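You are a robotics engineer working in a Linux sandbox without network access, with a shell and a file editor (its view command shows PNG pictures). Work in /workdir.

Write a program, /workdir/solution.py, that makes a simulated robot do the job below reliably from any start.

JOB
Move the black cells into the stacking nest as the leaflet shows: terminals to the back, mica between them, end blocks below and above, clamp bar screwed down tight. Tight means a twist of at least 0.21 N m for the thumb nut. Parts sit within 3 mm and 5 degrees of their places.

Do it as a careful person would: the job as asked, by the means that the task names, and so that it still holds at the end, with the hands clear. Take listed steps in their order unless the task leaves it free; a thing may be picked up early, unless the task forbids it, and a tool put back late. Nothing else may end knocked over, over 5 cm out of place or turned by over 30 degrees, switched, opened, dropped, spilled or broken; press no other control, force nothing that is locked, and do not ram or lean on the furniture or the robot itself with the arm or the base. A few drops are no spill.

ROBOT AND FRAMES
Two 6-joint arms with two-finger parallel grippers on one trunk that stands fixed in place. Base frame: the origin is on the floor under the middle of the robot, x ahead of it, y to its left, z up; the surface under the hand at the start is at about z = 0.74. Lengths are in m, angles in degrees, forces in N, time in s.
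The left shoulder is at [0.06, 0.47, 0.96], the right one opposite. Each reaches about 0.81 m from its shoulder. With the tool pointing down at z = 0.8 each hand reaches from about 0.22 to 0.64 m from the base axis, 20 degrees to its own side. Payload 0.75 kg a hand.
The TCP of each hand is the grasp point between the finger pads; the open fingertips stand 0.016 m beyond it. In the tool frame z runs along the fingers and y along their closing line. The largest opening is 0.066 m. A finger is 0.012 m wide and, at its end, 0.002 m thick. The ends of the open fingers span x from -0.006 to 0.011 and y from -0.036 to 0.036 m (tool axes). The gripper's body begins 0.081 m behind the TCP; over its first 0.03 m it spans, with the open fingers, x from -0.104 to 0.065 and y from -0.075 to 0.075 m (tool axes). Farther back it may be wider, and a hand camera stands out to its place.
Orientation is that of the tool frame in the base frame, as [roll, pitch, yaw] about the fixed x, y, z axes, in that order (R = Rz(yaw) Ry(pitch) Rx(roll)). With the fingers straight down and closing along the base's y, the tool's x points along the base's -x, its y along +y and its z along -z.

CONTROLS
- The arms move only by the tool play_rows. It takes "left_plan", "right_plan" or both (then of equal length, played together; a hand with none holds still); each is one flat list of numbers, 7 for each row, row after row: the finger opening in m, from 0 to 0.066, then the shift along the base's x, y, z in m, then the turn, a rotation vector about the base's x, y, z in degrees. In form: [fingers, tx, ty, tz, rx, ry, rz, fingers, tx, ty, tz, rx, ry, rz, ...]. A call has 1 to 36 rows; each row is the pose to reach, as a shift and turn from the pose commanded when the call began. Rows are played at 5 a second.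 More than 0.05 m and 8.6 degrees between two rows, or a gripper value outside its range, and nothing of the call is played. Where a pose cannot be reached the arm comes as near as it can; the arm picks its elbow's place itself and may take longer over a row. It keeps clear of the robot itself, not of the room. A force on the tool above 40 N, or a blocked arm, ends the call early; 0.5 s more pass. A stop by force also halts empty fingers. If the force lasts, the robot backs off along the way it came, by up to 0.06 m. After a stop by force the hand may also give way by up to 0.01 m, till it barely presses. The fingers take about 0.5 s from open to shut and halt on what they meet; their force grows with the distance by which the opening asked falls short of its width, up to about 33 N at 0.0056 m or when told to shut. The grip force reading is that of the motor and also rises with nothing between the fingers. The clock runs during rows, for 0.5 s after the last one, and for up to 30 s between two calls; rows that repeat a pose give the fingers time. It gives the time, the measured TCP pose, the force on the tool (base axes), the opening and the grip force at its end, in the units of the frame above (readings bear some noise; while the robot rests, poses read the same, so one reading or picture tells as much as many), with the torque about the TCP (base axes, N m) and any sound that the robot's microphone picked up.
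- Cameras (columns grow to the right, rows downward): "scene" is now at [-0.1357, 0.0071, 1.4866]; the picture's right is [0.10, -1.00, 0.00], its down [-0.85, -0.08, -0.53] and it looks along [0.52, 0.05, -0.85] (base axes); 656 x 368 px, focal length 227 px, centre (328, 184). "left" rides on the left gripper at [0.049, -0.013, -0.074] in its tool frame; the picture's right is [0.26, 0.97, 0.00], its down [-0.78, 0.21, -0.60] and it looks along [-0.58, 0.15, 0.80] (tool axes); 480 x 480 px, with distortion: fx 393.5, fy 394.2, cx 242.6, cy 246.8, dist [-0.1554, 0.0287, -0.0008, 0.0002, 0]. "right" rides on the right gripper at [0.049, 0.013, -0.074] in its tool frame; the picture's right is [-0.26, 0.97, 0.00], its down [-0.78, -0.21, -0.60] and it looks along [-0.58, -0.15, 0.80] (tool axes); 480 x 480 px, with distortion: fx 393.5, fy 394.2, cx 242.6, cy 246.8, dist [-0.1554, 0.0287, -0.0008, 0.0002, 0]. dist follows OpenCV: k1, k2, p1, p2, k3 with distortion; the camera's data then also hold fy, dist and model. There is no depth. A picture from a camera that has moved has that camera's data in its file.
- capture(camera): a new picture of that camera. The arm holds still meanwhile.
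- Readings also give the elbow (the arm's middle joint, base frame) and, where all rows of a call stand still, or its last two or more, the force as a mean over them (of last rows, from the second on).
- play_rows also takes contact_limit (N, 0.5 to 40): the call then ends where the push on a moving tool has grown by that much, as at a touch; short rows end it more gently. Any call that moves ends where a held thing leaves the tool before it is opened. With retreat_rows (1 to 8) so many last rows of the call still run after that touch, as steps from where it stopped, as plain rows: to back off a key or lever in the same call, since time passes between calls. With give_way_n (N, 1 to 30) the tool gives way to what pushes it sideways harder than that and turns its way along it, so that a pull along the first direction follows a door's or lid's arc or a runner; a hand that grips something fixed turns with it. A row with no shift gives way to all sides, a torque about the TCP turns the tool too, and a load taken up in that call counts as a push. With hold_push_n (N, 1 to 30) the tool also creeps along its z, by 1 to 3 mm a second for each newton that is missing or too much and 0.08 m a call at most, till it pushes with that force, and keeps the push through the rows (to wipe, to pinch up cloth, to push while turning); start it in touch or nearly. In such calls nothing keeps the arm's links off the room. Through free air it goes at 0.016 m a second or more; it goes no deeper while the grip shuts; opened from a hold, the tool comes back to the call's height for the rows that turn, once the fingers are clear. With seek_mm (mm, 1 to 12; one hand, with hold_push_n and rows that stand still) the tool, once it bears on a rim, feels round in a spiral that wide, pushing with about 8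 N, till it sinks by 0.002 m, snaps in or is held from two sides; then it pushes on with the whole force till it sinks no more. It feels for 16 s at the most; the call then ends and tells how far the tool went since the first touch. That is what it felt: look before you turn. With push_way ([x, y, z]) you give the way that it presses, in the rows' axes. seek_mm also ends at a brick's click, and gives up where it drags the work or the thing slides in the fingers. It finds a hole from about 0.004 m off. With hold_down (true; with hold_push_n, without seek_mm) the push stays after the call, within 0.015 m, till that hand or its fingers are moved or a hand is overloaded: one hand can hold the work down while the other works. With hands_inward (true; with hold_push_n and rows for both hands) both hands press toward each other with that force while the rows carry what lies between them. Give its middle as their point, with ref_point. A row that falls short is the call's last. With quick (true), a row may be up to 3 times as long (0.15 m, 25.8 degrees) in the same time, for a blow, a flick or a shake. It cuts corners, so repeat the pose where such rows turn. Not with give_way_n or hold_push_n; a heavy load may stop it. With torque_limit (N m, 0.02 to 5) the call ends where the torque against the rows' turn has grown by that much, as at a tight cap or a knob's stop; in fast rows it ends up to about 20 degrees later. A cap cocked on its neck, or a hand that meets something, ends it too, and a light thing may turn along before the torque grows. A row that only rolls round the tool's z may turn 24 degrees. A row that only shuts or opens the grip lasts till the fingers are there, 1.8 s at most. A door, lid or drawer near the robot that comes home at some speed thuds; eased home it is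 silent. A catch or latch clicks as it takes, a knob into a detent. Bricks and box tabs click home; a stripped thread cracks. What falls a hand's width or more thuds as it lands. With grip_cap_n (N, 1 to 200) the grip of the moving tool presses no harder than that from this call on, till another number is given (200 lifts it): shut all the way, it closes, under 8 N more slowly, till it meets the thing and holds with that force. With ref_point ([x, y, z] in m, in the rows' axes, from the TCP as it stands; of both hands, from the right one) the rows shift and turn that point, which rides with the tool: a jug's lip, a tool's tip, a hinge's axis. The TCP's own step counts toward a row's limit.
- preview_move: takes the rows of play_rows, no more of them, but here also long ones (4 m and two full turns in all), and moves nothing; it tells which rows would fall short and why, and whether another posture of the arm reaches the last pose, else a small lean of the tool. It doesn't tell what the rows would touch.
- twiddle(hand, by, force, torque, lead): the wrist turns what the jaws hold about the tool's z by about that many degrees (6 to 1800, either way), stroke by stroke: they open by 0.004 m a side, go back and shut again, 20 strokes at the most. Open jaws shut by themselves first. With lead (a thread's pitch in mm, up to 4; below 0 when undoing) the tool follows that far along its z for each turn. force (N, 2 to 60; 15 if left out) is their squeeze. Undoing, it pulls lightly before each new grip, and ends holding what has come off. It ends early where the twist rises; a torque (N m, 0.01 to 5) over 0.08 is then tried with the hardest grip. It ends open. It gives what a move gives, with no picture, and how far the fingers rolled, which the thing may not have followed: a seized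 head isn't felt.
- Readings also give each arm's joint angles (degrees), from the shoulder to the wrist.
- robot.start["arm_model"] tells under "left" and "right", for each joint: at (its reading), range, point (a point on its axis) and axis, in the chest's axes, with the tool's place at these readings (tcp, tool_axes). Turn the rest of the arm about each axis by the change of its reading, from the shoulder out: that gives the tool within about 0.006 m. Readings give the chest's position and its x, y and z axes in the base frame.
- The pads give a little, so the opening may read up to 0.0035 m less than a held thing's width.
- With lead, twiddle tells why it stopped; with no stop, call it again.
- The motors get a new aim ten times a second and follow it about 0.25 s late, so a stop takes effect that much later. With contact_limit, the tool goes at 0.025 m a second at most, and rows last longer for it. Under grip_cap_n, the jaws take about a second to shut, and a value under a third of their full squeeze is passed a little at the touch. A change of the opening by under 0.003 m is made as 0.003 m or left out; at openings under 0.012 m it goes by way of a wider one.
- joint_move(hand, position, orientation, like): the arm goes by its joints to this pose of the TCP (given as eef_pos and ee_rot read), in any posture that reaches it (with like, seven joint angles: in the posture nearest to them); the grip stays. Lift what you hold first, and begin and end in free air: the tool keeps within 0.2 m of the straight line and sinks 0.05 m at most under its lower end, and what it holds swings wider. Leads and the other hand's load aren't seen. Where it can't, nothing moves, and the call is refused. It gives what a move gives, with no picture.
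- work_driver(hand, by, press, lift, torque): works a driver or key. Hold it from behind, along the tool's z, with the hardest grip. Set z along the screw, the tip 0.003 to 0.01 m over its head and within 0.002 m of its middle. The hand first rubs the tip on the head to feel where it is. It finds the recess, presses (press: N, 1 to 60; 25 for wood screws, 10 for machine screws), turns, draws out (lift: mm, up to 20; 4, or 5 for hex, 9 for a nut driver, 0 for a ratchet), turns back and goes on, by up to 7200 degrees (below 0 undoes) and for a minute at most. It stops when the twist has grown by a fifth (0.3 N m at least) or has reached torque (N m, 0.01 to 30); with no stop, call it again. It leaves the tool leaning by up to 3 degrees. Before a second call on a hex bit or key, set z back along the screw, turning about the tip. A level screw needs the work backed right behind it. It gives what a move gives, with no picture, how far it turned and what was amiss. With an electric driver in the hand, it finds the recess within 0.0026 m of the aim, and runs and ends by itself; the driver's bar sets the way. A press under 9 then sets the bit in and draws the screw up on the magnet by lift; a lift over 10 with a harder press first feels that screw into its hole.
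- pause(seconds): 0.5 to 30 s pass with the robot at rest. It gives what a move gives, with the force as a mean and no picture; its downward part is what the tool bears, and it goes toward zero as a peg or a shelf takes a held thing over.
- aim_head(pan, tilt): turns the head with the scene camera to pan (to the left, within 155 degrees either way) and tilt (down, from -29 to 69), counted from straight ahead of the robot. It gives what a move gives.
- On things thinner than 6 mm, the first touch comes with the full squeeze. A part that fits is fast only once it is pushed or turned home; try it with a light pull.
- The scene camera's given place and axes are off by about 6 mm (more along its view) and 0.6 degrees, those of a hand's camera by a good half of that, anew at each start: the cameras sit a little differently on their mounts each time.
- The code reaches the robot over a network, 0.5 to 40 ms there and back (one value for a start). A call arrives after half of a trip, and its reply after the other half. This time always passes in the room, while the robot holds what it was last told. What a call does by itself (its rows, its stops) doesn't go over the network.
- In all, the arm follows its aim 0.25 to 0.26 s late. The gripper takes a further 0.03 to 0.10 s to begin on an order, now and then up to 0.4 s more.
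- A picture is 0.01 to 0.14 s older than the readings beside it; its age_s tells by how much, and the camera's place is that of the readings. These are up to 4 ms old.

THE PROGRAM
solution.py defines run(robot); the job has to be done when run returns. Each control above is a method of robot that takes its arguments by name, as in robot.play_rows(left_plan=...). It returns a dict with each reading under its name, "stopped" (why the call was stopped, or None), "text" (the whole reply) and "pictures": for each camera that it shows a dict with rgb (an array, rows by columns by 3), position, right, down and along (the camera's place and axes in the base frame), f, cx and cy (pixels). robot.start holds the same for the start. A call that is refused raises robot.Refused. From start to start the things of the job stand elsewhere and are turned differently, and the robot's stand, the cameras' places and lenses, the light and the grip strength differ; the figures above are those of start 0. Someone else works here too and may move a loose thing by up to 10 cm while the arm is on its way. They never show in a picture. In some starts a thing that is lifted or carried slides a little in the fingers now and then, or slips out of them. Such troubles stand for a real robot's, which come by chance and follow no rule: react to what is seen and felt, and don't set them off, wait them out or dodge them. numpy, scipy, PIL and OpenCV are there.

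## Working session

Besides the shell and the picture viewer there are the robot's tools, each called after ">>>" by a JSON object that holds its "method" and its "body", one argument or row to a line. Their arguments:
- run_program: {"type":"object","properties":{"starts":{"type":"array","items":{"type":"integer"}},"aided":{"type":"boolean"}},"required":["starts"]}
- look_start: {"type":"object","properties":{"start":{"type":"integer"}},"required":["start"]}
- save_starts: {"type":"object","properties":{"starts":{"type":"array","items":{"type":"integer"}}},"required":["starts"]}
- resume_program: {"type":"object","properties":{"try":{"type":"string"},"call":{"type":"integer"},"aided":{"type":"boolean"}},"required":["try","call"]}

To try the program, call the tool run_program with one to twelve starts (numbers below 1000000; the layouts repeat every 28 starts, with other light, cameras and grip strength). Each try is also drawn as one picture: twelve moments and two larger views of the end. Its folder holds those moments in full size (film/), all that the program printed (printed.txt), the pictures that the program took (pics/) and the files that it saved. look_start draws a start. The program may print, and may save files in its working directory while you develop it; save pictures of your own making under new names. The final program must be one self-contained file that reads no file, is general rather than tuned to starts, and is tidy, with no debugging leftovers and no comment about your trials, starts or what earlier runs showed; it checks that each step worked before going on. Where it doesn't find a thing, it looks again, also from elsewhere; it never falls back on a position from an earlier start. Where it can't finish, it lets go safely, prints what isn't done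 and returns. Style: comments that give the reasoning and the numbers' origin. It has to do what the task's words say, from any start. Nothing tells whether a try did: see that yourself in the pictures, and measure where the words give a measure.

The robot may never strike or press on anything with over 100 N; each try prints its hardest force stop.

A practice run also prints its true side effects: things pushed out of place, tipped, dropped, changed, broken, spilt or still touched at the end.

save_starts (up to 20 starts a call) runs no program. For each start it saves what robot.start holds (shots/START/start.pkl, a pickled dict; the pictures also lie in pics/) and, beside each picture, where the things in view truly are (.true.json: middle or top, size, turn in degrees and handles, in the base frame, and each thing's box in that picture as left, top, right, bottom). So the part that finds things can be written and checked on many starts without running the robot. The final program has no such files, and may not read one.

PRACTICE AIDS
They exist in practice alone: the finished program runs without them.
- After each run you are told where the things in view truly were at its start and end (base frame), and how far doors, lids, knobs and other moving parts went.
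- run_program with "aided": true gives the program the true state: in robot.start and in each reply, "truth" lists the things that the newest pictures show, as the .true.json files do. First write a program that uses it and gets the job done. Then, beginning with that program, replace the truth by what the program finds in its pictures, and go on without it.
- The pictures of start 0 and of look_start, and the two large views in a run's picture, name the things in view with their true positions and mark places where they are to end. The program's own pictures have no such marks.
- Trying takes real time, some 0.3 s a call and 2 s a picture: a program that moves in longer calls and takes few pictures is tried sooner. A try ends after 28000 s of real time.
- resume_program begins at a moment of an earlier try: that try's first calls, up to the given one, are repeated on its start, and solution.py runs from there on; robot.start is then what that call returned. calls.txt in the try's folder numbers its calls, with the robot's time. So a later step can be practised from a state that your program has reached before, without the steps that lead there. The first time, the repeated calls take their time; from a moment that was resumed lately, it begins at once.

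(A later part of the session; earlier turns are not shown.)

```bash
cd /workdir && cat t16.py edit.py dev.py ex35.py && cat src/d_reach.py | sed -n 1,148p
```

```text
from dev import *
np.set_printoptions(precision=2)
for run in sorted(glob.glob('runs/041_start*')):
    before=pickle.load(open(run+'/log.pkl','rb'))[2]
    pics=[p for p in sorted(glob.glob(run+'/pics/*.json'),key=lambda p:int(os.path.basename(p).split('_')[0])) if 'scene' not in p and '/000_' not in p and 'true' not in p]
    D=[[],[]]
    for (n,st,a,f,un,cal),p in zip(before,pics):
        arm=pickle.loads(st)['arms'][a]; d=json.load(open(p))
        uu,_,vt=np.linalg.svd(np.array([d['right'],d['down'],d['along']]).T); T=pose(d['position'],uu@vt)
        D[a].append(u(between(arm['told_mount'],inv(arm['read'])@T)))
    c=open(run+'/log.txt').read().count('caught')
    for a in (0,1):
        X=np.array(D[a]); print(run[5:],a,len(X),'mean',np.median(X,0),'sd',1.48*np.median(abs(X-np.median(X,0)),0),'max',abs(X).max(0)[:3],'caught',c)
def sub(p,a,b,n=1):
    p='/workdir/'+p; s=open(p).read(); assert s.count(a)>=1,(p,a); assert n is None or s.count(a)==n,(p,a,s.count(a)); open(p,'w').write(s.replace(a,b))
def between(p,a,b,new):
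    "replace from the start of a up to the start of b (None: end)"
    p='/workdir/'+p; s=open(p).read(); i=s.index(a); j=len(s) if b is None else s.index(b,i+1); open(p,'w').write(s[:i]+new+s[j:])
import pickle,json,sys,time,glob
for _f in sorted(glob.glob('/workdir/src/[a-z]_*.py'))+['/workdir/debug.py']: exec(compile(open(_f).read(),_f,'exec'))
from mont import mont
def toolpose(r,h): return pose(r[h+'_eef_pos'],Rotation.from_euler('xyz',r[h+'_ee_rot'],degrees=True).as_matrix())
class Fake:
    Refused=KeyError
    def joint_move(s,**k): raise KeyError
    def __init__(s,n): s.start=pickle.load(open(f'/workdir/shots/{n}/start.pkl','rb'))
def truths(n):
    TT={}
    for c in('scene','left','right'):
        for t in json.load(open(f'/workdir/shots/{n}/pics/000_{c}.true.json'))['things']: TT[tuple(t['centre'])]=t
    return list(TT.values())
def truebench(n):
    B=Bench(Fake(n)); TT=truths(n)
    c=np.array([t['centre'] for t in TT if t['name']=='black cell']).mean(0)
    B.T=shift(round(c[0]+0.007,2),round(c[1]-0.2935,2),0.74)
    B.parts=[Part(KIND[t['name']],truthpose(t),spread([2,2,1],[1,1,2])) for t in TT]
    for p,t in zip(B.parts,TT):
        if t['tilt']>1: p.T=B.resting(p,p.T)
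    return B
def loadpic(f):
    d=json.load(open(f[:-4]+'.json')); d['rgb']=cv2.imread(f)[:,:,::-1]; return d
class Replay:
    calls=0; start={}
    def __init__(s,f): s.f=f
    def capture(s,camera): return {'pictures':{camera:loadpic(s.f)}}
def relook(run,n):
    run=glob.glob(f'/workdir/runs/{run}*')[0]; before=pickle.load(open(run+'/log.pkl','rb'))[2]
    k=[b[0] for b in before].index(n); _,st,a,f,unsure,cal=before[k]
    pics=[p for p in sorted(glob.glob(run+'/pics/*.png'),key=lambda p:int(os.path.basename(p).split('_')[0])) if 'scene' not in p and '/000_' not in p]
    B=restore(Replay(pics[k]),st); B.arms[a].calibrated=not cal; return B,B.look(B.arms[a],None if f is None else B.parts[f],unsure)
RESUME='/workdir/runs/039_start71/ck459.pkl'
def STOP(B): return sum(p.placed for p in B.parts) >= 13 or max(a.reply['t'] for a in B.arms) > 2500
Bench.__init__ = lambda s, r: None


# ---------------------------------------------------------------------------
# Reach and room. An arm's six angles are: swing of the shoulder, slope of the
# upper arm from the vertical, bend of the elbow, and the wrist's roll, pitch and
# roll. Lengths and ranges are those of robot.start["arm_model"].
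# ---------------------------------------------------------------------------
UPPER_ARM, FOREARM, HAND = 0.3059, 0.3, 0.1997
LOWEST = np.array([-150, -60, 11, -172, 15, -172])      # the controller straightens the elbow to 10 degrees only
HIGHEST = np.array([150, 81.2, 150, 172, 123, 172])
SPARE = np.array([5, 1, 4, 5, 5, 5])                    # what a plan leaves of each range for corrections


def turns(axis, degrees):
    """Rotation matrices about one axis for an array of angles."""
    c, s = np.cos(np.radians(np.ravel(degrees))), np.sin(np.radians(np.ravel(degrees)))
    i, j = {"x": (1, 2), "y": (2, 0), "z": (0, 1)}[axis]
    R = np.tile(np.eye(3), (len(c), 1, 1))
    R[:, i, i], R[:, i, j], R[:, j, i], R[:, j, j] = c, -s, s, c
    return R


def poses(p, R):
    T = np.tile(np.eye(4), (len(R), 1, 1))
    T[:, :3, :3], T[:, :3, 3] = R, p
    return T


def forward(shoulder, q):
    """For rows of angles: poses of the tool, of the link before its roll, and of the forearm at the wrist."""
    q = np.atleast_2d(q)
    swing = turns("z", q[:, 0])
    fore = swing @ turns("y", q[:, 1] + q[:, 2])
    wrist = shoulder + UPPER_ARM * (swing @ turns("y", q[:, 1]))[:, :, 2] + FOREARM * fore[:, :, 2]
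    fore = fore @ turns("z", q[:, 3])
    link = fore @ turns("y", q[:, 4])
    tcp = wrist + HAND * link[:, :, 2]
    return poses(tcp, link @ turns("z", q[:, 5])), poses(tcp, link), poses(wrist, fore)


def backward(shoulder, T, straightest=0.0):
    """Rows of angles for tool poses, elbow up. Where the elbow would be straighter than asked, the tool falls short."""
    T = np.reshape(T, (-1, 4, 4))
    w = T[:, :3, 3] - HAND * T[:, :3, 2] - shoulder
    bend = np.arccos(np.clip(((w ** 2).sum(1) - UPPER_ARM ** 2 - FOREARM ** 2) / (2 * UPPER_ARM * FOREARM), -1, 1))
    bend = np.maximum(bend, np.radians(straightest))
    slope = (np.arctan2(np.hypot(w[:, 0], w[:, 1]), w[:, 2])
             - np.arctan2(FOREARM * np.sin(bend), UPPER_ARM + FOREARM * np.cos(bend)))
    q = np.degrees([np.arctan2(w[:, 1], w[:, 0]), slope, bend])
    M = (turns("z", q[0]) @ turns("y", q[1] + q[2])).transpose(0, 2, 1) @ T[:, :3, :3]
    wrist = [np.arctan2(M[:, 1, 2], M[:, 0, 2]), np.arccos(np.clip(M[:, 2, 2], -1, 1)), np.arctan2(M[:, 2, 1], -M[:, 2, 0])]
    return np.vstack([q, np.degrees(wrist)]).T


class Boxes:
    """Boxes for the check of room: their poses and half sizes."""

    def __init__(self, T=(), half=()):
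        self.T, self.half = np.reshape(T, (-1, 4, 4)), np.reshape(half, (-1, 3))

    @classmethod
    def of(cls, *ranges):
        """From ranges of x, y and z in mm."""
        ranges = np.array(ranges, float) * MM
        return cls([pose(r.mean(1)) for r in ranges], abs(ranges[:, :, 1] - ranges[:, :, 0]) / 2)

    def at(self, T):
        return Boxes(T @ self.T, self.half)

    def __add__(self, other):
        return Boxes(np.concatenate([self.T, other.T]), np.concatenate([self.half, other.half]))

    def widened(self, margin):
        return Boxes(self.T, self.half + (margin, margin, 0))

    def top(self, points):
        """The height of the highest box over or under each point."""
        top = np.full(points.shape[:-1], -1.0)
        for T, half in zip(self.T, self.half):
            local, up = (points - T[:3, 3]) @ T[:3, :3], T[2, :3] + 1e-9
            ends = (np.sign(up) * half - local) / up, (-np.sign(up) * half - local) / up
            leave, enter = ends[0].min(-1), ends[1].max(-1)
            top = np.where(enter < leave, np.maximum(top, points[..., 2] + leave), top)
        return top


def gaps(T, moving, fixed, far=0.03):
    """The least distance, up to far, between boxes carried to each pose T and fixed ones; below 0 they overlap."""
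    A = (np.reshape(T, (-1, 1, 4, 4)) @ moving.T)
    least = np.full(len(A), far)
    if not len(fixed.T):
        return least
    span_a = (abs(A[..., :3, :3]) @ moving.half[:, :, None])[..., 0]
    span_b = (abs(fixed.T[:, :3, :3]) @ fixed.half[:, :, None])[..., 0]
    near = np.ones(A.shape[:2] + (len(fixed.T),), bool)
    for k in range(3):
        near &= abs(A[:, :, None, k, 3] - fixed.T[:, k, 3]) < span_a[:, :, None, k] + span_b[:, k] + far
    n, i, j = np.nonzero(near)
    # Two boxes are apart along one of 15 axes: their own, and those across an edge of each.
    back = A[n, i, :3, :3].transpose(0, 2, 1)
    R, t = back @ fixed.T[j, :3, :3], back @ (fixed.T[j, :3, 3:] - A[n, i, :3, 3:])
    theirs = R.transpose(0, 2, 1)
    across = np.cross(np.eye(3)[:, None], theirs[:, None]).reshape(-1, 9, 3)
    axes = np.concatenate([np.broadcast_to(np.eye(3), R.shape), theirs, across], 1)
    apart = (abs(axes @ t) - abs(axes) @ moving.half[i, :, None] - abs(axes @ R) @ fixed.half[j, :, None])[..., 0]
    length = np.linalg.norm(axes, axis=2)
    np.minimum.at(least, n, np.where(length > 1e-3, apart / (length + 1e-9), -1).max(1, initial=-1))
    return least


def finger_boxes(opening):
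    """The fingers in the tool's frame, without their last 6 mm: those are meant to come close to things."""
    half = opening / 2 / MM
    steps = (((-4, 11), (1, 6), (0, 10)), ((-9, 14), (2, 12), (-12, 0)), ((-16, 18), (3, 20), (-27, -12)),
             ((-25, 25), (5, 26), (-50, -27)), ((-19, 19), (5, 26), (-72, -50)))
    return Boxes.of(*((x, (s * (half + y[0]), s * (half + y[1])), z) for x, y, z in steps for s in (-1, 1)))


def body_boxes(side):
    """The rest of the hand in its tool frame, as the other hand's camera measured it."""
    body = Boxes.of(((-19, 19), (-75, 75), (-97, -72)), ((-37, 14), (-15, 15), (-135, -72)),
                    ((19, 50), (-side * 20, -side * 6), (-90, -78)))
    housing = Boxes.of(((-24, 45), (-23, 23), (-13, 13))).at(shift(-85 * MM, 0, -113 * MM) @ turn("y", 25))
    camera = Boxes.of(((-8, 8), (-side * 26, -side * 3), (-8, 8))).at(shift(54 * MM, 0, -80 * MM) @ turn("y", -36))
    return body + housing + camera


def fixture_boxes():
    """The bench and what stands fixed on it."""
    ranges = [((-600, 600), (-900, 900), (-50, 0)), ((-69, 69), (-121, 123), (0, 9)),
              ((-152, 129), (123, 462), (0, 9)), ((-55, 55), (-117, 117), (0, 22))]
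    for sx, sy in itertools.product((-1, 1), repeat=2):
        ranges += [((sx * 27, sx * 38.5), (sy * 63.4, sy * 80), (22, 151)), ((sx * 16.4, sx * 27), (sy * 74.7, sy * 80), (22, 151)),
                   ((sx * 38, sx * 52), (sy * 69, sy * 74), (22, 70))]
    for y in (-97, 97):
        ranges += [((-8, 8), (y - 8.5, y + 8.5), (22, 145)), ((-4, 4), (y - 4, y + 4), (145, 171))]
    ranges += [((-119, 105), (y + s * inner, y + s * 80), (0, top))
               for y in (207, 380) for s in (-1, 1) for inner, top in ((53, 16), (76, 20))]
    ranges += [((-170, 145), (y - 4.5, y + 4.5), (0, 10)) for y in RAILS]
    return Boxes.of(*ranges)


FIXTURE_BOXES = fixture_boxes()
DECK = Boxes.of(((-300, 178), (-600, 600), (0, 838)))   # the robot's own body, as far as preview_move keeps the hands off it
LINK_BOXES = Boxes.of(((-34, 13), (-15, 15), (-168, -132)), ((-34, 2), (-25, 25), (-168, -132)),
                      ((-20, 13), (-25, 25), (-215, -168)))
FOREARM_BOXES = Boxes.of(((-19, 19), (-24, 24), (-300, 15)))
TIP = np.array([4, 0, 15.7]) * MM       # between the fingers' ends, in the tool's frame
```

```bash
cd /workdir && grep -n -i -E "STOP F|trouble" runs/041_start141/log.txt runs/041_start166/log.txt | cut -c1-220
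```

```text
runs/041_start141/log.txt:423:    STOP F[0.1, 0.5, -2.4] T[0.05, -0.13, -0.05] stopped in row 4 (right hand): the held thing left the tool; the commanded pose is now the measured one
runs/041_start141/log.txt:424:Trouble: the right arm was stopped on its way: stopped in row 4 (right hand): the held thing left the tool; the commanded pose is now the measured one
runs/041_start141/log.txt:553:    STOP F[-1.6, 1.7, 0.2] T[-0.08, -0.05, -0.02] stopped in row 7 (left hand): the held thing left the tool; the commanded pose is now the measured one
runs/041_start141/log.txt:611:    STOP F[-3.2, 0.3, -3.4] T[-0.12, -0.24, -0.33] stopped in row 5 (right hand): the torque grew by the amount asked; the commanded pose is now the measured one
runs/041_start141/log.txt:618:    STOP F[-6.7, -4.4, 3.3] T[0.0, -0.11, -0.22] stopped in row 10 (right hand): the force on the tool passed its limit at 49 N (the readings are from after the stop); the commanded pose is 
runs/041_start141/log.txt:622:    STOP F[-0.6, -7.8, -4.7] T[0.35, -0.82, -0.14] stopped in row 9 (right hand): the force on the tool passed its limit at 48 N (the readings are from after the stop); the commanded pose is
runs/041_start141/log.txt:626:    STOP F[-1.4, -3.4, 0.6] T[-0.01, 0.03, 0.04] stopped in row 10 (right hand): the force on the tool passed its limit at 48 N (the readings are from after the stop); the commanded pose is 
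runs/041_start166/log.txt:704:    STOP F[-3.2, 1.8, -0.7] T[-0.07, -0.03, -0.14] stopped in row 6 (left hand): the torque grew by the amount asked; the commanded pose is now the measured one
runs/041_start166/log.txt:806:    STOP F[0.6, 2.2, -1.3] T[0.05, -0.21, -0.15] stopped in row 9 (right hand): the torque grew by the amount asked; the commanded pose is now the measured one
```

```bash
cd /workdir && sed -n 585,660p runs/041_start141/log.txt | cut -c1-260; grep -n -i "force" runs/041_start166/calls.txt | head; tail -5 runs/041_start166/printed.txt; grep -n "passed" runs/041_start166/log.txt | cut -c1-250
```

```text
  look162 c629 right fix 308/317 d=[ 0.  -0.2  0.1  0.  -0.   0. ] | 59/72 d=[-0.   0.2 -0.1 -0.1 -0.  -0. ]
    nut [-0.0, -96.8, 174.0, -0.1, -0.0, -0.0] 0.7662337662337663
    stroke 0 0 F[-8.7, -7.5, -0.2] T[0.25, -0.04, 0.14]  [-1.9  3.1 -0.2] 22 22
  look163 c636 right fix 310/322 d=[-0.1 -0.1 -0.1  0.1  0.  -0. ] | 54/73 d=[-0.   0.   0.1 -0.  -0.  -0. ]
    nut [-0.0, -97.0, 173.6, -0.0, -0.0, -0.0] 0.6923076923076923
    stroke 1 0 F[-9.3, -9.2, 1.4] T[0.18, -0.07, 0.1]  [-1.3  1.7 -0.8] 22 22
    stroke 2 0 F[-9.6, -9.1, -0.8] T[0.19, -0.02, 0.08]  [-1.9  2.2 -0.7] 22 22
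    stroke 3 0 F[-7.5, -8.3, 0.1] T[0.21, -0.03, 0.14]  [-1.   0.6 -0.6] 22 22
    stroke 4 0 F[-8.3, -8.5, 2.1] T[0.18, -0.09, 0.04]  [-1.   0.8 -0.8] 22 22
  look164 c653 right fix 305/321 d=[-0.1 -0.2 -0.1  0.  -0.   0. ] | 54/70 d=[ 0.   0.1 -0.  -0.  -0.  -0. ]
    nut [0.0, -96.9, 171.8, -0.0, -0.0, -0.0] 0.72
    stroke 5 0 F[-5.9, -7.0, 0.0] T[0.2, -0.04, 0.13]  [-1.5  1.5 -1. ] 22 22
    stroke 6 0 F[-8.8, -8.4, 0.4] T[0.12, -0.04, 0.07]  [-1.7  1.9 -0.9] 22 22
    stroke 7 0 F[-9.1, -9.3, 0.7] T[0.26, -0.07, 0.09]  [-1.6  1.8 -1. ] 22 22
    stroke 8 0 F[-8.0, -9.4, 1.6] T[0.01, -0.21, 0.09]  [-0.1 -0.  -0.8] 22 22
  look165 c670 right fix 319/330 d=[ 0.   0.1  0.   0.  -0.  -0. ] | 51/66 d=[-0.  -0.1 -0.1  0.  -0.  -0. ]
    nut [-0.0, -97.1, 169.9, 0.0, -0.0, -0.0] 0.7183098591549296
    stroke 9 0 F[-8.8, -8.6, 1.6] T[0.08, -0.05, 0.08]  [-1.3  2.2 -0.8] 22 22
    stroke 10 0 F[-7.5, -8.6, 1.0] T[0.04, -0.22, 0.12]  [-1.2  1.6 -0.3] 22 22
    stroke 11 0 F[-8.3, -8.2, 2.4] T[0.21, -0.19, 0.13]  [-1.2  1.2 -0.8] 22 22
    stroke 12 0 F[-8.8, -8.8, 1.1] T[0.15, -0.25, 0.11]  [-0.5  0.1 -0.5] 22 22
  look166 c688 right fix 307/320 d=[-0.1  0.1  0.2  0.   0.  -0. ] | 61/73 d=[-0.  -0.1 -0.1  0.  -0.  -0. ]
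    nut [-0.0, -97.1, 167.9, 0.0, -0.0, -0.0] 0.782051282051282
    stroke 13 0 F[-7.6, -8.8, 0.8] T[0.19, -0.17, 0.08]  [-0.8  0.5 -0.8] 22 22
    stroke 14 0 F[-9.1, -9.1, 0.8] T[0.04, -0.27, 0.07]  [-1.2  0.9 -0.8] 22 22
    stroke 15 0 F[-8.0, -7.8, 0.1] T[0.27, -0.21, 0.1]  [-1.2  1.  -1.1] 22 22
    STOP F[-3.2, 0.3, -3.4] T[-0.12, -0.24, -0.33] stopped in row 5 (right hand): the torque grew by the amount asked; the commanded pose is now the measured one
    stroke 16 0 F[-0.1, 0.8, 0.3] T[-0.19, -0.04, -0.03]  [-0.3 -1.1  0.1] 4 22
  look167 c708 right fix 301/316 d=[-0.1  0.1 -0.  -0.1 -0.  -0. ] | 52/63 d=[ 0.   0.1 -0.  -0.1 -0.  -0. ]
    nut [0.0, -96.9, 166.4, -0.1, -0.0, -0.0] 0.7647058823529411
    stroke 17 5 F[-15.4, -12.4, 5.2] T[0.1, 0.28, 0.48]  [-5.3 -4.9  0.5] 10 22
  look168 c716 right fix 301/314 d=[-0.2  0.1 -0.1  0.   0.   0. ] | 57/62 d=[ 0.1  0.1  0.  -0.1  0.  -0. ]
    nut [0.1, -96.9, 166.5, -0.1, 0.0, -0.0] 0.8507462686567164
    STOP F[-6.7, -4.4, 3.3] T[0.0, -0.11, -0.22] stopped in row 10 (right hand): the force on the tool passed its limit at 49 N (the readings are from after the stop); the commanded pose is now the measured one
    stroke 18 4 F[-1.5, -1.5, 0.1] T[0.0, -0.12, 0.0] stopped (right hand): the held thing left  [-11.2 -15.7  -3.6] 9 22
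  look169 c724 right fix 350/364 d=[ 0.1  0.1 -0.2  0.1 -0.  -0. ] | 55/62 d=[-0.  -0.  -0.1 -0.  -0.  -0. ]
    nut [-0.0, -97.0, 166.3, -0.0, -0.0, -0.0] 0.8208955223880597
    STOP F[-0.6, -7.8, -4.7] T[0.35, -0.82, -0.14] stopped in row 9 (right hand): the force on the tool passed its limit at 48 N (the readings are from after the stop); the commanded pose is now the measured one
    stroke 19 3 F[3.0, 2.5, -1.6] T[0.04, -0.13, -0.02]  [-11.6 -16.5  -5.9] 9 22
  look170 c734 right fix 299/311 d=[-0.1 -0.1  0.2 -0.  -0.   0. ] | 54/65 d=[-0.   0.2  0.1 -0.1 -0.  -0. ]
    nut [-0.0, -96.8, 166.4, -0.1, -0.0, -0.0] 0.7714285714285715
    STOP F[-1.4, -3.4, 0.6] T[-0.01, 0.03, 0.04] stopped in row 10 (right hand): the force on the tool passed its limit at 48 N (the readings are from after the stop); the commanded pose is now the measured one
    stroke 20 2 F[3.6, 2.3, -2.6] T[0.08, -0.09, -0.02]  [ -9.4 -16.7  -2.8] 9 22
  look171 c743 right fix 299/313 d=[ 0.1  0.1  0.1  0.  -0.  -0. ] | 57/64 d=[ 0.   0.1 -0.  -0.1 -0.  -0. ]
    nut [0.0, -96.9, 166.4, -0.1, -0.0, -0.0] 0.8260869565217391
    twists [0.39, 0.52, 0.41, 0.22, 0.24, 0.31, 0.5]
    stroke 21 1 F[5.3, 3.2, -0.6] T[-0.08, 0.19, 0.5]  [-0.2  1.1 -0.4] 7 22
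CHECKPOINT 16 call 756 t=1403.2,1826.1 cpu=358
Done: the stack is built and clamped.
Done: the stack is built and clamped.
```

```bash
cd /workdir && grep -h -c "passed its limit" runs/03[89]_*/log.txt runs/041_*/log.txt | tr '\n' ' '; echo; grep -n "passed its limit" runs/03[89]_*/log.txt runs/041_*/log.txt | cut -c1-200; grep -n -E "stroke [0-9]+ [2-5] " runs/041_*/log.txt | cut -c1-190 | head -100
```

```text
0 0 0 6 0 0 0 6 0 0 0 0 3 0 0 0 0 0 0 0 0 0 0 0 
runs/039_start110/log.txt:596:    STOP F[-1.9, -1.9, 0.3] T[0.08, -0.04, 0.03] stopped in row 3 (right hand): the force on the tool passed its limit at 40 N (the readings are from after the stop); the
runs/039_start110/log.txt:597:Trouble: stopped while reaching for the mica: stopped in row 3 (right hand): the force on the tool passed its limit at 40 N (the readings are from after the stop); the co
runs/039_start110/log.txt:626:    STOP F[-0.5, 0.2, 2.4] T[0.06, -0.09, 0.0] stopped in row 3 (right hand): the force on the tool passed its limit at 40 N (the readings are from after the stop); the c
runs/039_start110/log.txt:627:Trouble: stopped while reaching for the mica: stopped in row 3 (right hand): the force on the tool passed its limit at 40 N (the readings are from after the stop); the co
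runs/039_start110/log.txt:657:    STOP F[-3.4, -1.6, 5.6] T[0.03, -0.29, -0.09] stopped in row 2 (right hand): the force on the tool passed its limit at 40 N (the readings are from after the stop); th
runs/039_start110/log.txt:658:Trouble: stopped while reaching for the mica: stopped in row 2 (right hand): the force on the tool passed its limit at 40 N (the readings are from after the stop); the co
runs/039_start71/log.txt:320:    STOP F[-0.7, -1.4, -4.5] T[0.0, 0.06, 0.13] stopped in row 9 (right hand): the force on the tool passed its limit at 51 N (the readings are from after the stop); the c
runs/039_start71/log.txt:322:    STOP F[4.4, 5.8, 1.6] T[-0.1, 0.11, 0.05] stopped in row 7 (right hand): the force on the tool passed its limit at 51 N (the readings are from after the stop); the com
runs/039_start71/log.txt:323:    STOP F[4.5, 4.5, 2.2] T[-0.09, -0.11, -0.01] stopped in row 5 (right hand): the force on the tool passed its limit at 40 N (the readings are from after the stop); the 
runs/039_start71/log.txt:324:    STOP F[-4.6, -5.7, -2.7] T[-0.07, 0.02, 0.03] stopped in row 4 (right hand): the force on the tool passed its limit at 42 N (the readings are from after the stop); the
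runs/039_start71/log.txt:325:Trouble: the right arm was stopped on its way: stopped in row 4 (right hand): the force on the tool passed its limit at 42 N (the readings are from after the stop); the co
runs/039_start71/log.txt:326:    STOP F[-0.6, -2.6, -5.8] T[0.03, 0.11, 0.07] stopped in row 8 (right hand): the force on the tool passed its limit at 53 N (the readings are from after the stop); the 
runs/041_start141/log.txt:618:    STOP F[-6.7, -4.4, 3.3] T[0.0, -0.11, -0.22] stopped in row 10 (right hand): the force on the tool passed its limit at 49 N (the readings are from after the stop); th
runs/041_start141/log.txt:622:    STOP F[-0.6, -7.8, -4.7] T[0.35, -0.82, -0.14] stopped in row 9 (right hand): the force on the tool passed its limit at 48 N (the readings are from after the stop); t
runs/041_start141/log.txt:626:    STOP F[-1.4, -3.4, 0.6] T[-0.01, 0.03, 0.04] stopped in row 10 (right hand): the force on the tool passed its limit at 48 N (the readings are from after the stop); th
runs/041_start141/log.txt:544:    stroke 17 5 F[-21.0, 16.4, 9.6] T[0.26, 0.11, 0.1]  [-10.6   6.   -1.9] 10 22
runs/041_start141/log.txt:547:    stroke 18 4 F[-23.7, 17.4, 9.9] T[0.33, 0.19, 0.15]  [-10.1   5.6  -2.1] 10 22
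runs/041_start141/log.txt:550:    stroke 19 3 F[-24.1, 15.9, 8.9] T[0.3, 0.24, 0.11]  [-10.1   6.1  -1.8] 10 22
runs/041_start141/log.txt:554:    stroke 20 2 F[4.4, -4.3, -0.3] T[0.11, 0.09, 0.02]  [-6.6 -4.7  5. ] 9 22
runs/041_start141/log.txt:615:    stroke 17 5 F[-15.4, -12.4, 5.2] T[0.1, 0.28, 0.48]  [-5.3 -4.9  0.5] 10 22
runs/041_start141/log.txt:619:    stroke 18 4 F[-1.5, -1.5, 0.1] T[0.0, -0.12, 0.0] stopped (right hand): the held thing left  [-11.2 -15.7  -3.6] 9 22
runs/041_start141/log.txt:623:    stroke 19 3 F[3.0, 2.5, -1.6] T[0.04, -0.13, -0.02]  [-11.6 -16.5  -5.9] 9 22
runs/041_start141/log.txt:627:    stroke 20 2 F[3.6, 2.3, -2.6] T[0.08, -0.09, -0.02]  [ -9.4 -16.7  -2.8] 9 22
runs/041_start143/log.txt:743:    stroke 13 5 F[-8.3, 4.2, -2.0] T[-0.15, -0.14, 0.56]  [-0.4  0.9 -0.1] 9 30
runs/041_start143/log.txt:744:    stroke 14 4 F[-17.9, 9.1, 2.2] T[-0.13, -0.15, 0.25]  [-10.3  -5.3  -0.2] 10 30
runs/041_start143/log.txt:747:    stroke 15 3 F[-10.1, 4.8, 5.0] T[-0.04, 0.03, 0.58]  [-4.1 -1.6 -0.9] 9 30
runs/041_start143/log.txt:748:    stroke 16 2 F[-15.6, 9.9, 1.6] T[-0.2, -0.19, 0.49]  [-4.2 -2.4 -1.2] 9 30
runs/041_start143/log.txt:818:    stroke 14 5 F[12.6, 14.6, -1.5] T[0.03, 0.09, 0.04]  [ 0.1 -0.3  0.4] 10 22
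runs/041_start143/log.txt:819:    stroke 15 4 F[16.1, 15.9, 0.0] T[0.06, 0.02, 0.03]  [ 0.7 -1.2  0.4] 10 22
runs/041_start143/log.txt:820:    stroke 16 3 F[18.2, 17.6, -0.2] T[0.07, 0.02, 0.03]  [ 1.1 -0.3  0.4] 10 22
runs/041_start143/log.txt:823:    stroke 17 2 F[12.7, 13.3, -5.2] T[0.25, -0.19, 0.03]  [-0.1 -0.2  0.7] 10 22
runs/041_start143/log.txt:831:    stroke 20 5 F[4.2, 3.5, -1.0] T[-0.07, 0.03, 0.02]  [-22.5 -22.1  -0.2] 10 22
runs/041_start143/log.txt:835:    stroke 21 4 F[4.2, 4.9, 0.2] T[-0.09, 0.07, -0.01]  [-22.  -23.3   4.8] 9 22
runs/041_start143/log.txt:839:    stroke 22 3 F[3.5, 3.5, -1.4] T[-0.08, 0.05, -0.01]  [-17.6 -30.2  -2. ] 10 22
runs/041_start143/log.txt:843:    stroke 23 2 F[4.9, 3.8, -0.4] T[-0.05, 0.09, 0.02]  [-19.3 -26.8  -2.8] 9 22
runs/041_start143/log.txt:878:    stroke 1 5 F[4.4, 3.7, -0.2] T[-0.05, 0.07, 0.0]  [-18.9 -27.3  -0.1] 10 22
runs/041_start143/log.txt:912:    stroke 1 5 F[-9.0, -9.2, 4.8] T[-0.12, 0.32, 0.14]  [-8.8 -9.8  0.3] 10 22
runs/041_start143/log.txt:915:    stroke 2 4 F[-8.0, -7.7, 4.1] T[-0.11, 0.24, 0.14]  [-7.7 -7.1 -0.2] 10 22
runs/041_start143/log.txt:919:    stroke 3 3 F[4.8, 4.3, -1.0] T[-0.1, 0.05, 0.04]  [-7.  -6.2  3.3] 4 22
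runs/041_start143/log.txt:922:    stroke 4 2 F[-7.9, -8.9, 4.0] T[-0.11, 0.36, 0.16]  [-7.8 -8.7 -0.1] 10 22
runs/041_start148/log.txt:503:    stroke 13 5 F[2.1, -0.5, 1.1] T[0.03, 0.13, 0.44]  [ 7.   5.7 -0.4] 10 30
runs/041_start148/log.txt:506:    stroke 14 4 F[0.1, 1.6, -0.3] T[0.04, 0.11, 0.31]  [ 1.2  1.  -0. ] 10 30
runs/041_start148/log.txt:507:    stroke 15 3 F[5.6, -0.4, 0.0] T[0.18, -0.04, 0.49]  [ 7.4  6.1 -0.1] 10 30
runs/041_start148/log.txt:510:    stroke 16 2 F[-0.7, 1.1, 0.4] T[0.05, -0.04, 0.33]  [ 3.8  2.  -0.3] 10 30
runs/041_start148/log.txt:583:    stroke 17 5 F[-15.9, -16.8, 8.0] T[-0.16, 0.4, 0.38]  [-5.6 -7.4 -0.2] 10 22
runs/041_start148/log.txt:586:    stroke 18 4 F[4.7, 3.5, -0.3] T[-0.01, 0.22, 0.59]  [-1.   1.2 -0.2] 10 22
runs/041_start148/log.txt:587:    stroke 19 3 F[5.4, 5.1, -2.1] T[-0.13, 0.0, 0.43]  [-1.   1.1  0.5] 10 22
runs/041_start148/log.txt:588:    stroke 20 2 F[5.8, 3.9, -1.5] T[-0.07, 0.18, 0.48]  [-0.3  0.9  0.6] 10 22
runs/041_start152/log.txt:2457:    stroke 13 5 F[10.4, -1.9, -5.1] T[0.06, -0.11, 0.29]  [ 9.6  6.2 -0.1] 10 30
runs/041_start152/log.txt:2460:    stroke 14 4 F[12.0, -1.8, -5.0] T[0.07, -0.02, 0.28]  [10.   6.7  0.1] 10 30
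runs/041_start152/log.txt:2463:    stroke 15 3 F[10.2, -1.0, -4.1] T[-0.01, -0.18, 0.33]  [10.4  6.7  0.4] 10 30
runs/041_start152/log.txt:2466:    stroke 16 2 F[13.9, -3.6, -3.8] T[0.07, -0.01, 0.39]  [10.3  7.7  0.4] 10 30
runs/041_start152/log.txt:2529:    stroke 17 5 F[4.0, -7.6, -0.6] T[0.19, -0.06, 0.37]  [ 0.9  0.9 -0.3] 10 22
runs/041_start152/log.txt:2530:    stroke 18 4 F[4.2, -5.1, 0.2] T[0.23, -0.02, 0.38]  [-0.5  0.9 -0.1] 10 22
runs/041_start152/log.txt:2531:    stroke 19 3 F[3.6, -5.8, -0.5] T[0.22, -0.02, 0.38]  [-0.7  1.  -0.3] 10 22
runs/041_start152/log.txt:2532:    stroke 20 2 F[-9.0, 7.0, 4.0] T[0.35, 0.18, 0.58]  [-6.9  4.7 -0.2] 10 22
runs/041_start153/log.txt:657:    stroke 13 5 F[-4.2, 2.7, 0.9] T[-0.03, 0.02, 0.25]  [ 1.1  2.4 -1.1] 10 30
runs/041_start153/log.txt:658:    stroke 14 4 F[-18.5, 8.8, 6.4] T[-0.06, 0.02, 0.22]  [-11.1  -4.7  -1.2] 10 30
runs/041_start153/log.txt:661:    stroke 15 3 F[-8.9, 4.7, 2.1] T[-0.12, -0.13, 0.28]  [-1.8 -0.  -2.6] 10 30
runs/041_start153/log.txt:662:    stroke 16 2 F[-12.1, 7.3, 2.4] T[-0.09, -0.03, 0.36]  [-4.9 -1.3 -2.2] 10 30
runs/041_start153/log.txt:833:    stroke 17 5 F[-18.0, 20.9, 9.5] T[0.55, 0.21, 0.22]  [-8.   9.3 -0.4] 10 22
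runs/041_start153/log.txt:836:    stroke 18 4 F[-16.2, 18.4, 7.5] T[0.51, 0.19, 0.45]  [-7.5  9.2 -0.3] 10 22
runs/041_start153/log.txt:839:    stroke 19 3 F[-15.6, 18.0, 7.9] T[0.57, 0.16, 0.42]  [-7.   9.1 -0.5] 10 22
runs/041_start153/log.txt:842:    stroke 20 2 F[3.3, -5.7, 0.7] T[0.17, -0.04, 0.22]  [0.1 0.6 0.1] 10 22
runs/041_start154/log.txt:672:    stroke 18 5 F[-16.9, 10.5, 6.6] T[0.38, 0.17, 0.35]  [-7.   4.8 -1.2] 10 22
runs/041_start154/log.txt:675:    stroke 19 4 F[-18.8, 13.4, 7.3] T[0.37, 0.2, 0.25]  [-7.8  4.9 -0.6] 10 22
runs/041_start154/log.txt:678:    stroke 20 3 F[1.4, -2.4, 0.3] T[0.18, -0.02, 0.5]  [-2.1  0.5 -0.5] 10 22
runs/041_start154/log.txt:681:    stroke 21 2 F[2.8, -3.7, 0.1] T[0.08, 0.14, 0.34]  [-1.1  1.2 -0.9] 10 22
runs/041_start154/log.txt:1284:    stroke 17 5 F[6.6, 4.3, -1.1] T[0.05, 0.31, 0.43]  [ 1.5  1.2 -1.2] 10 22
runs/041_start154/log.txt:1285:    stroke 18 4 F[6.2, 4.6, -0.9] T[-0.01, 0.22, 0.35]  [ 1.7  2.3 -1.5] 10 22
runs/041_start154/log.txt:1286:    stroke 19 3 F[6.7, 3.7, -0.5] T[0.01, 0.23, 0.42]  [ 1.8  2.4 -1.3] 10 22
runs/041_start154/log.txt:1287:    stroke 20 2 F[6.5, 4.0, -1.5] T[0.0, 0.23, 0.4]  [ 1.6  2.7 -1.4] 10 22
runs/041_start155/log.txt:675:    stroke 13 5 F[-9.2, 5.6, 0.8] T[-0.11, -0.12, 0.39]  [ 0.5  1.6 -0.6] 10 30
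runs/041_start155/log.txt:676:    stroke 14 4 F[-13.6, 8.3, 1.1] T[0.02, -0.08, 0.47]  [-3.7 -2.1 -1.3] 9 30
runs/041_start155/log.txt:677:    stroke 15 3 F[-14.9, 6.9, 2.5] T[0.06, 0.0, 0.45]  [-4.3 -2.5 -0.6] 9 30
runs/041_start155/log.txt:678:    stroke 16 2 F[-24.2, 12.7, 5.5] T[0.01, 0.06, 0.27]  [-10.9  -7.1  -0.6] 10 30
runs/041_start155/log.txt:757:    stroke 17 5 F[4.9, 3.4, 0.1] T[0.09, 0.04, 0.19]  [ 0.1  0.7 -0.2] 10 22
runs/041_start155/log.txt:758:    stroke 18 4 F[5.0, 3.2, -1.3] T[0.08, 0.17, 0.19]  [-0.4 -0.1  0. ] 10 22
runs/041_start155/log.txt:759:    stroke 19 3 F[4.5, 4.0, 0.1] T[0.08, 0.05, 0.18]  [ 0.1  0.7 -0.3] 10 22
runs/041_start155/log.txt:760:    stroke 20 2 F[-19.9, -21.2, 10.9] T[-0.21, 0.5, 0.21]  [-9.1 -9.1 -0.1] 10 22
runs/041_start158/log.txt:601:    stroke 13 5 F[5.4, -2.1, -2.3] T[0.04, -0.02, 0.12]  [8.3 5.4 0.4] 10 30
runs/041_start158/log.txt:604:    stroke 14 4 F[-2.7, 2.2, -0.3] T[-0.21, -0.12, 0.46]  [ 1.4  2.4 -0.8] 9 30
runs/041_start158/log.txt:605:    stroke 15 3 F[7.1, -1.3, -0.3] T[0.11, 0.09, 0.07]  [ 8.7  4.9 -0.5] 10 30
runs/041_start158/log.txt:608:    stroke 16 2 F[-2.4, 1.6, 1.4] T[0.15, 0.12, 0.48]  [-0.2  1.6 -0.5] 9 30
runs/041_start158/log.txt:669:    stroke 17 5 F[4.6, 5.5, 0.0] T[0.0, 0.25, 0.22]  [ 0.4  1.4 -0.2] 10 22
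runs/041_start158/log.txt:670:    stroke 18 4 F[5.5, 4.1, 0.1] T[0.02, 0.24, 0.27]  [ 0.1  1.6 -0.1] 10 22
runs/041_start158/log.txt:671:    stroke 19 3 F[5.8, 4.7, -0.2] T[0.0, 0.18, 0.24]  [0.1 0.3 0.1] 10 22
runs/041_start158/log.txt:672:    stroke 20 2 F[4.6, 4.9, -0.8] T[0.03, 0.16, 0.23]  [ 0.5  1.7 -0.3] 10 22
runs/041_start160/log.txt:528:    stroke 13 5 F[9.6, -3.2, -4.8] T[0.15, -0.01, 0.18]  [ 9.3  5.9 -0.2] 10 30
runs/041_start160/log.txt:531:    stroke 14 4 F[6.2, -0.1, -3.5] T[-0.06, -0.22, 0.11]  [ 9.   6.2 -0.4] 10 30
runs/041_start160/log.txt:534:    stroke 15 3 F[9.8, -1.7, -2.2] T[0.03, -0.11, 0.26]  [12.3  9.   0.4] 10 30
runs/041_start160/log.txt:538:    stroke 16 2 F[-1.4, 1.0, -0.2] T[-0.01, -0.07, 0.02]  [17.4 11.6  2.4] 10 30
runs/041_start160/log.txt:616:    stroke 17 5 F[3.9, 4.2, -0.1] T[-0.03, 0.27, 0.08]  [-0.   1.4 -0. ] 10 22
runs/041_start160/log.txt:617:    stroke 18 4 F[-22.1, -29.6, 12.6] T[-0.32, 0.63, 0.35]  [ -6.9 -11.1   0.1] 10 22
runs/041_start160/log.txt:620:    stroke 19 3 F[3.9, 4.8, 0.2] T[-0.02, 0.29, 0.1]  [ 0.1  1.8 -0.3] 10 22
runs/041_start160/log.txt:621:    stroke 20 2 F[-22.3, -27.5, 11.8] T[-0.11, 0.49, 0.25]  [ -7.7 -10.7  -0.1] 10 22
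runs/041_start166/log.txt:708:    stroke 13 5 F[3.9, -0.8, 0.4] T[0.13, 0.01, 0.34]  [ 7.1  4.1 -0.1] 10 30
runs/041_start166/log.txt:711:    stroke 14 4 F[9.9, -2.1, -0.5] T[-0.13, -0.26, 0.02]  [12.2  7.3 -0. ] 10 30
runs/041_start166/log.txt:714:    stroke 15 3 F[-2.5, 1.6, 2.2] T[0.01, 0.02, 0.19]  [ 1.   1.1 -0.9] 10 30
runs/041_start166/log.txt:715:    stroke 16 2 F[-3.2, 2.4, 3.0] T[0.02, 0.07, 0.2]  [ 1.3  1.5 -1.3] 10 30
runs/041_start166/log.txt:810:    stroke 26 5 F[-16.4, -17.4, 6.2] T[0.08, 0.14, 0.49]  [-3.1 -0.6  0.6] 10 14
runs/041_start166/log.txt:811:    stroke 27 4 F[-12.8, -14.0, 4.3] T[0.06, 0.05, 0.34]  [-3.   0.2  0.4] 10 14
runs/041_start166/log.txt:812:    stroke 28 3 F[-14.7, -16.8, 5.5] T[0.01, 0.05, 0.17]  [-4.2 -1.5  0.6] 10 14
runs/041_start166/log.txt:815:    stroke 29 2 F[-13.6, -14.2, 4.8] T[0.0, 0.02, 0.2]  [-3.5 -1.5  0.3] 10 14
```

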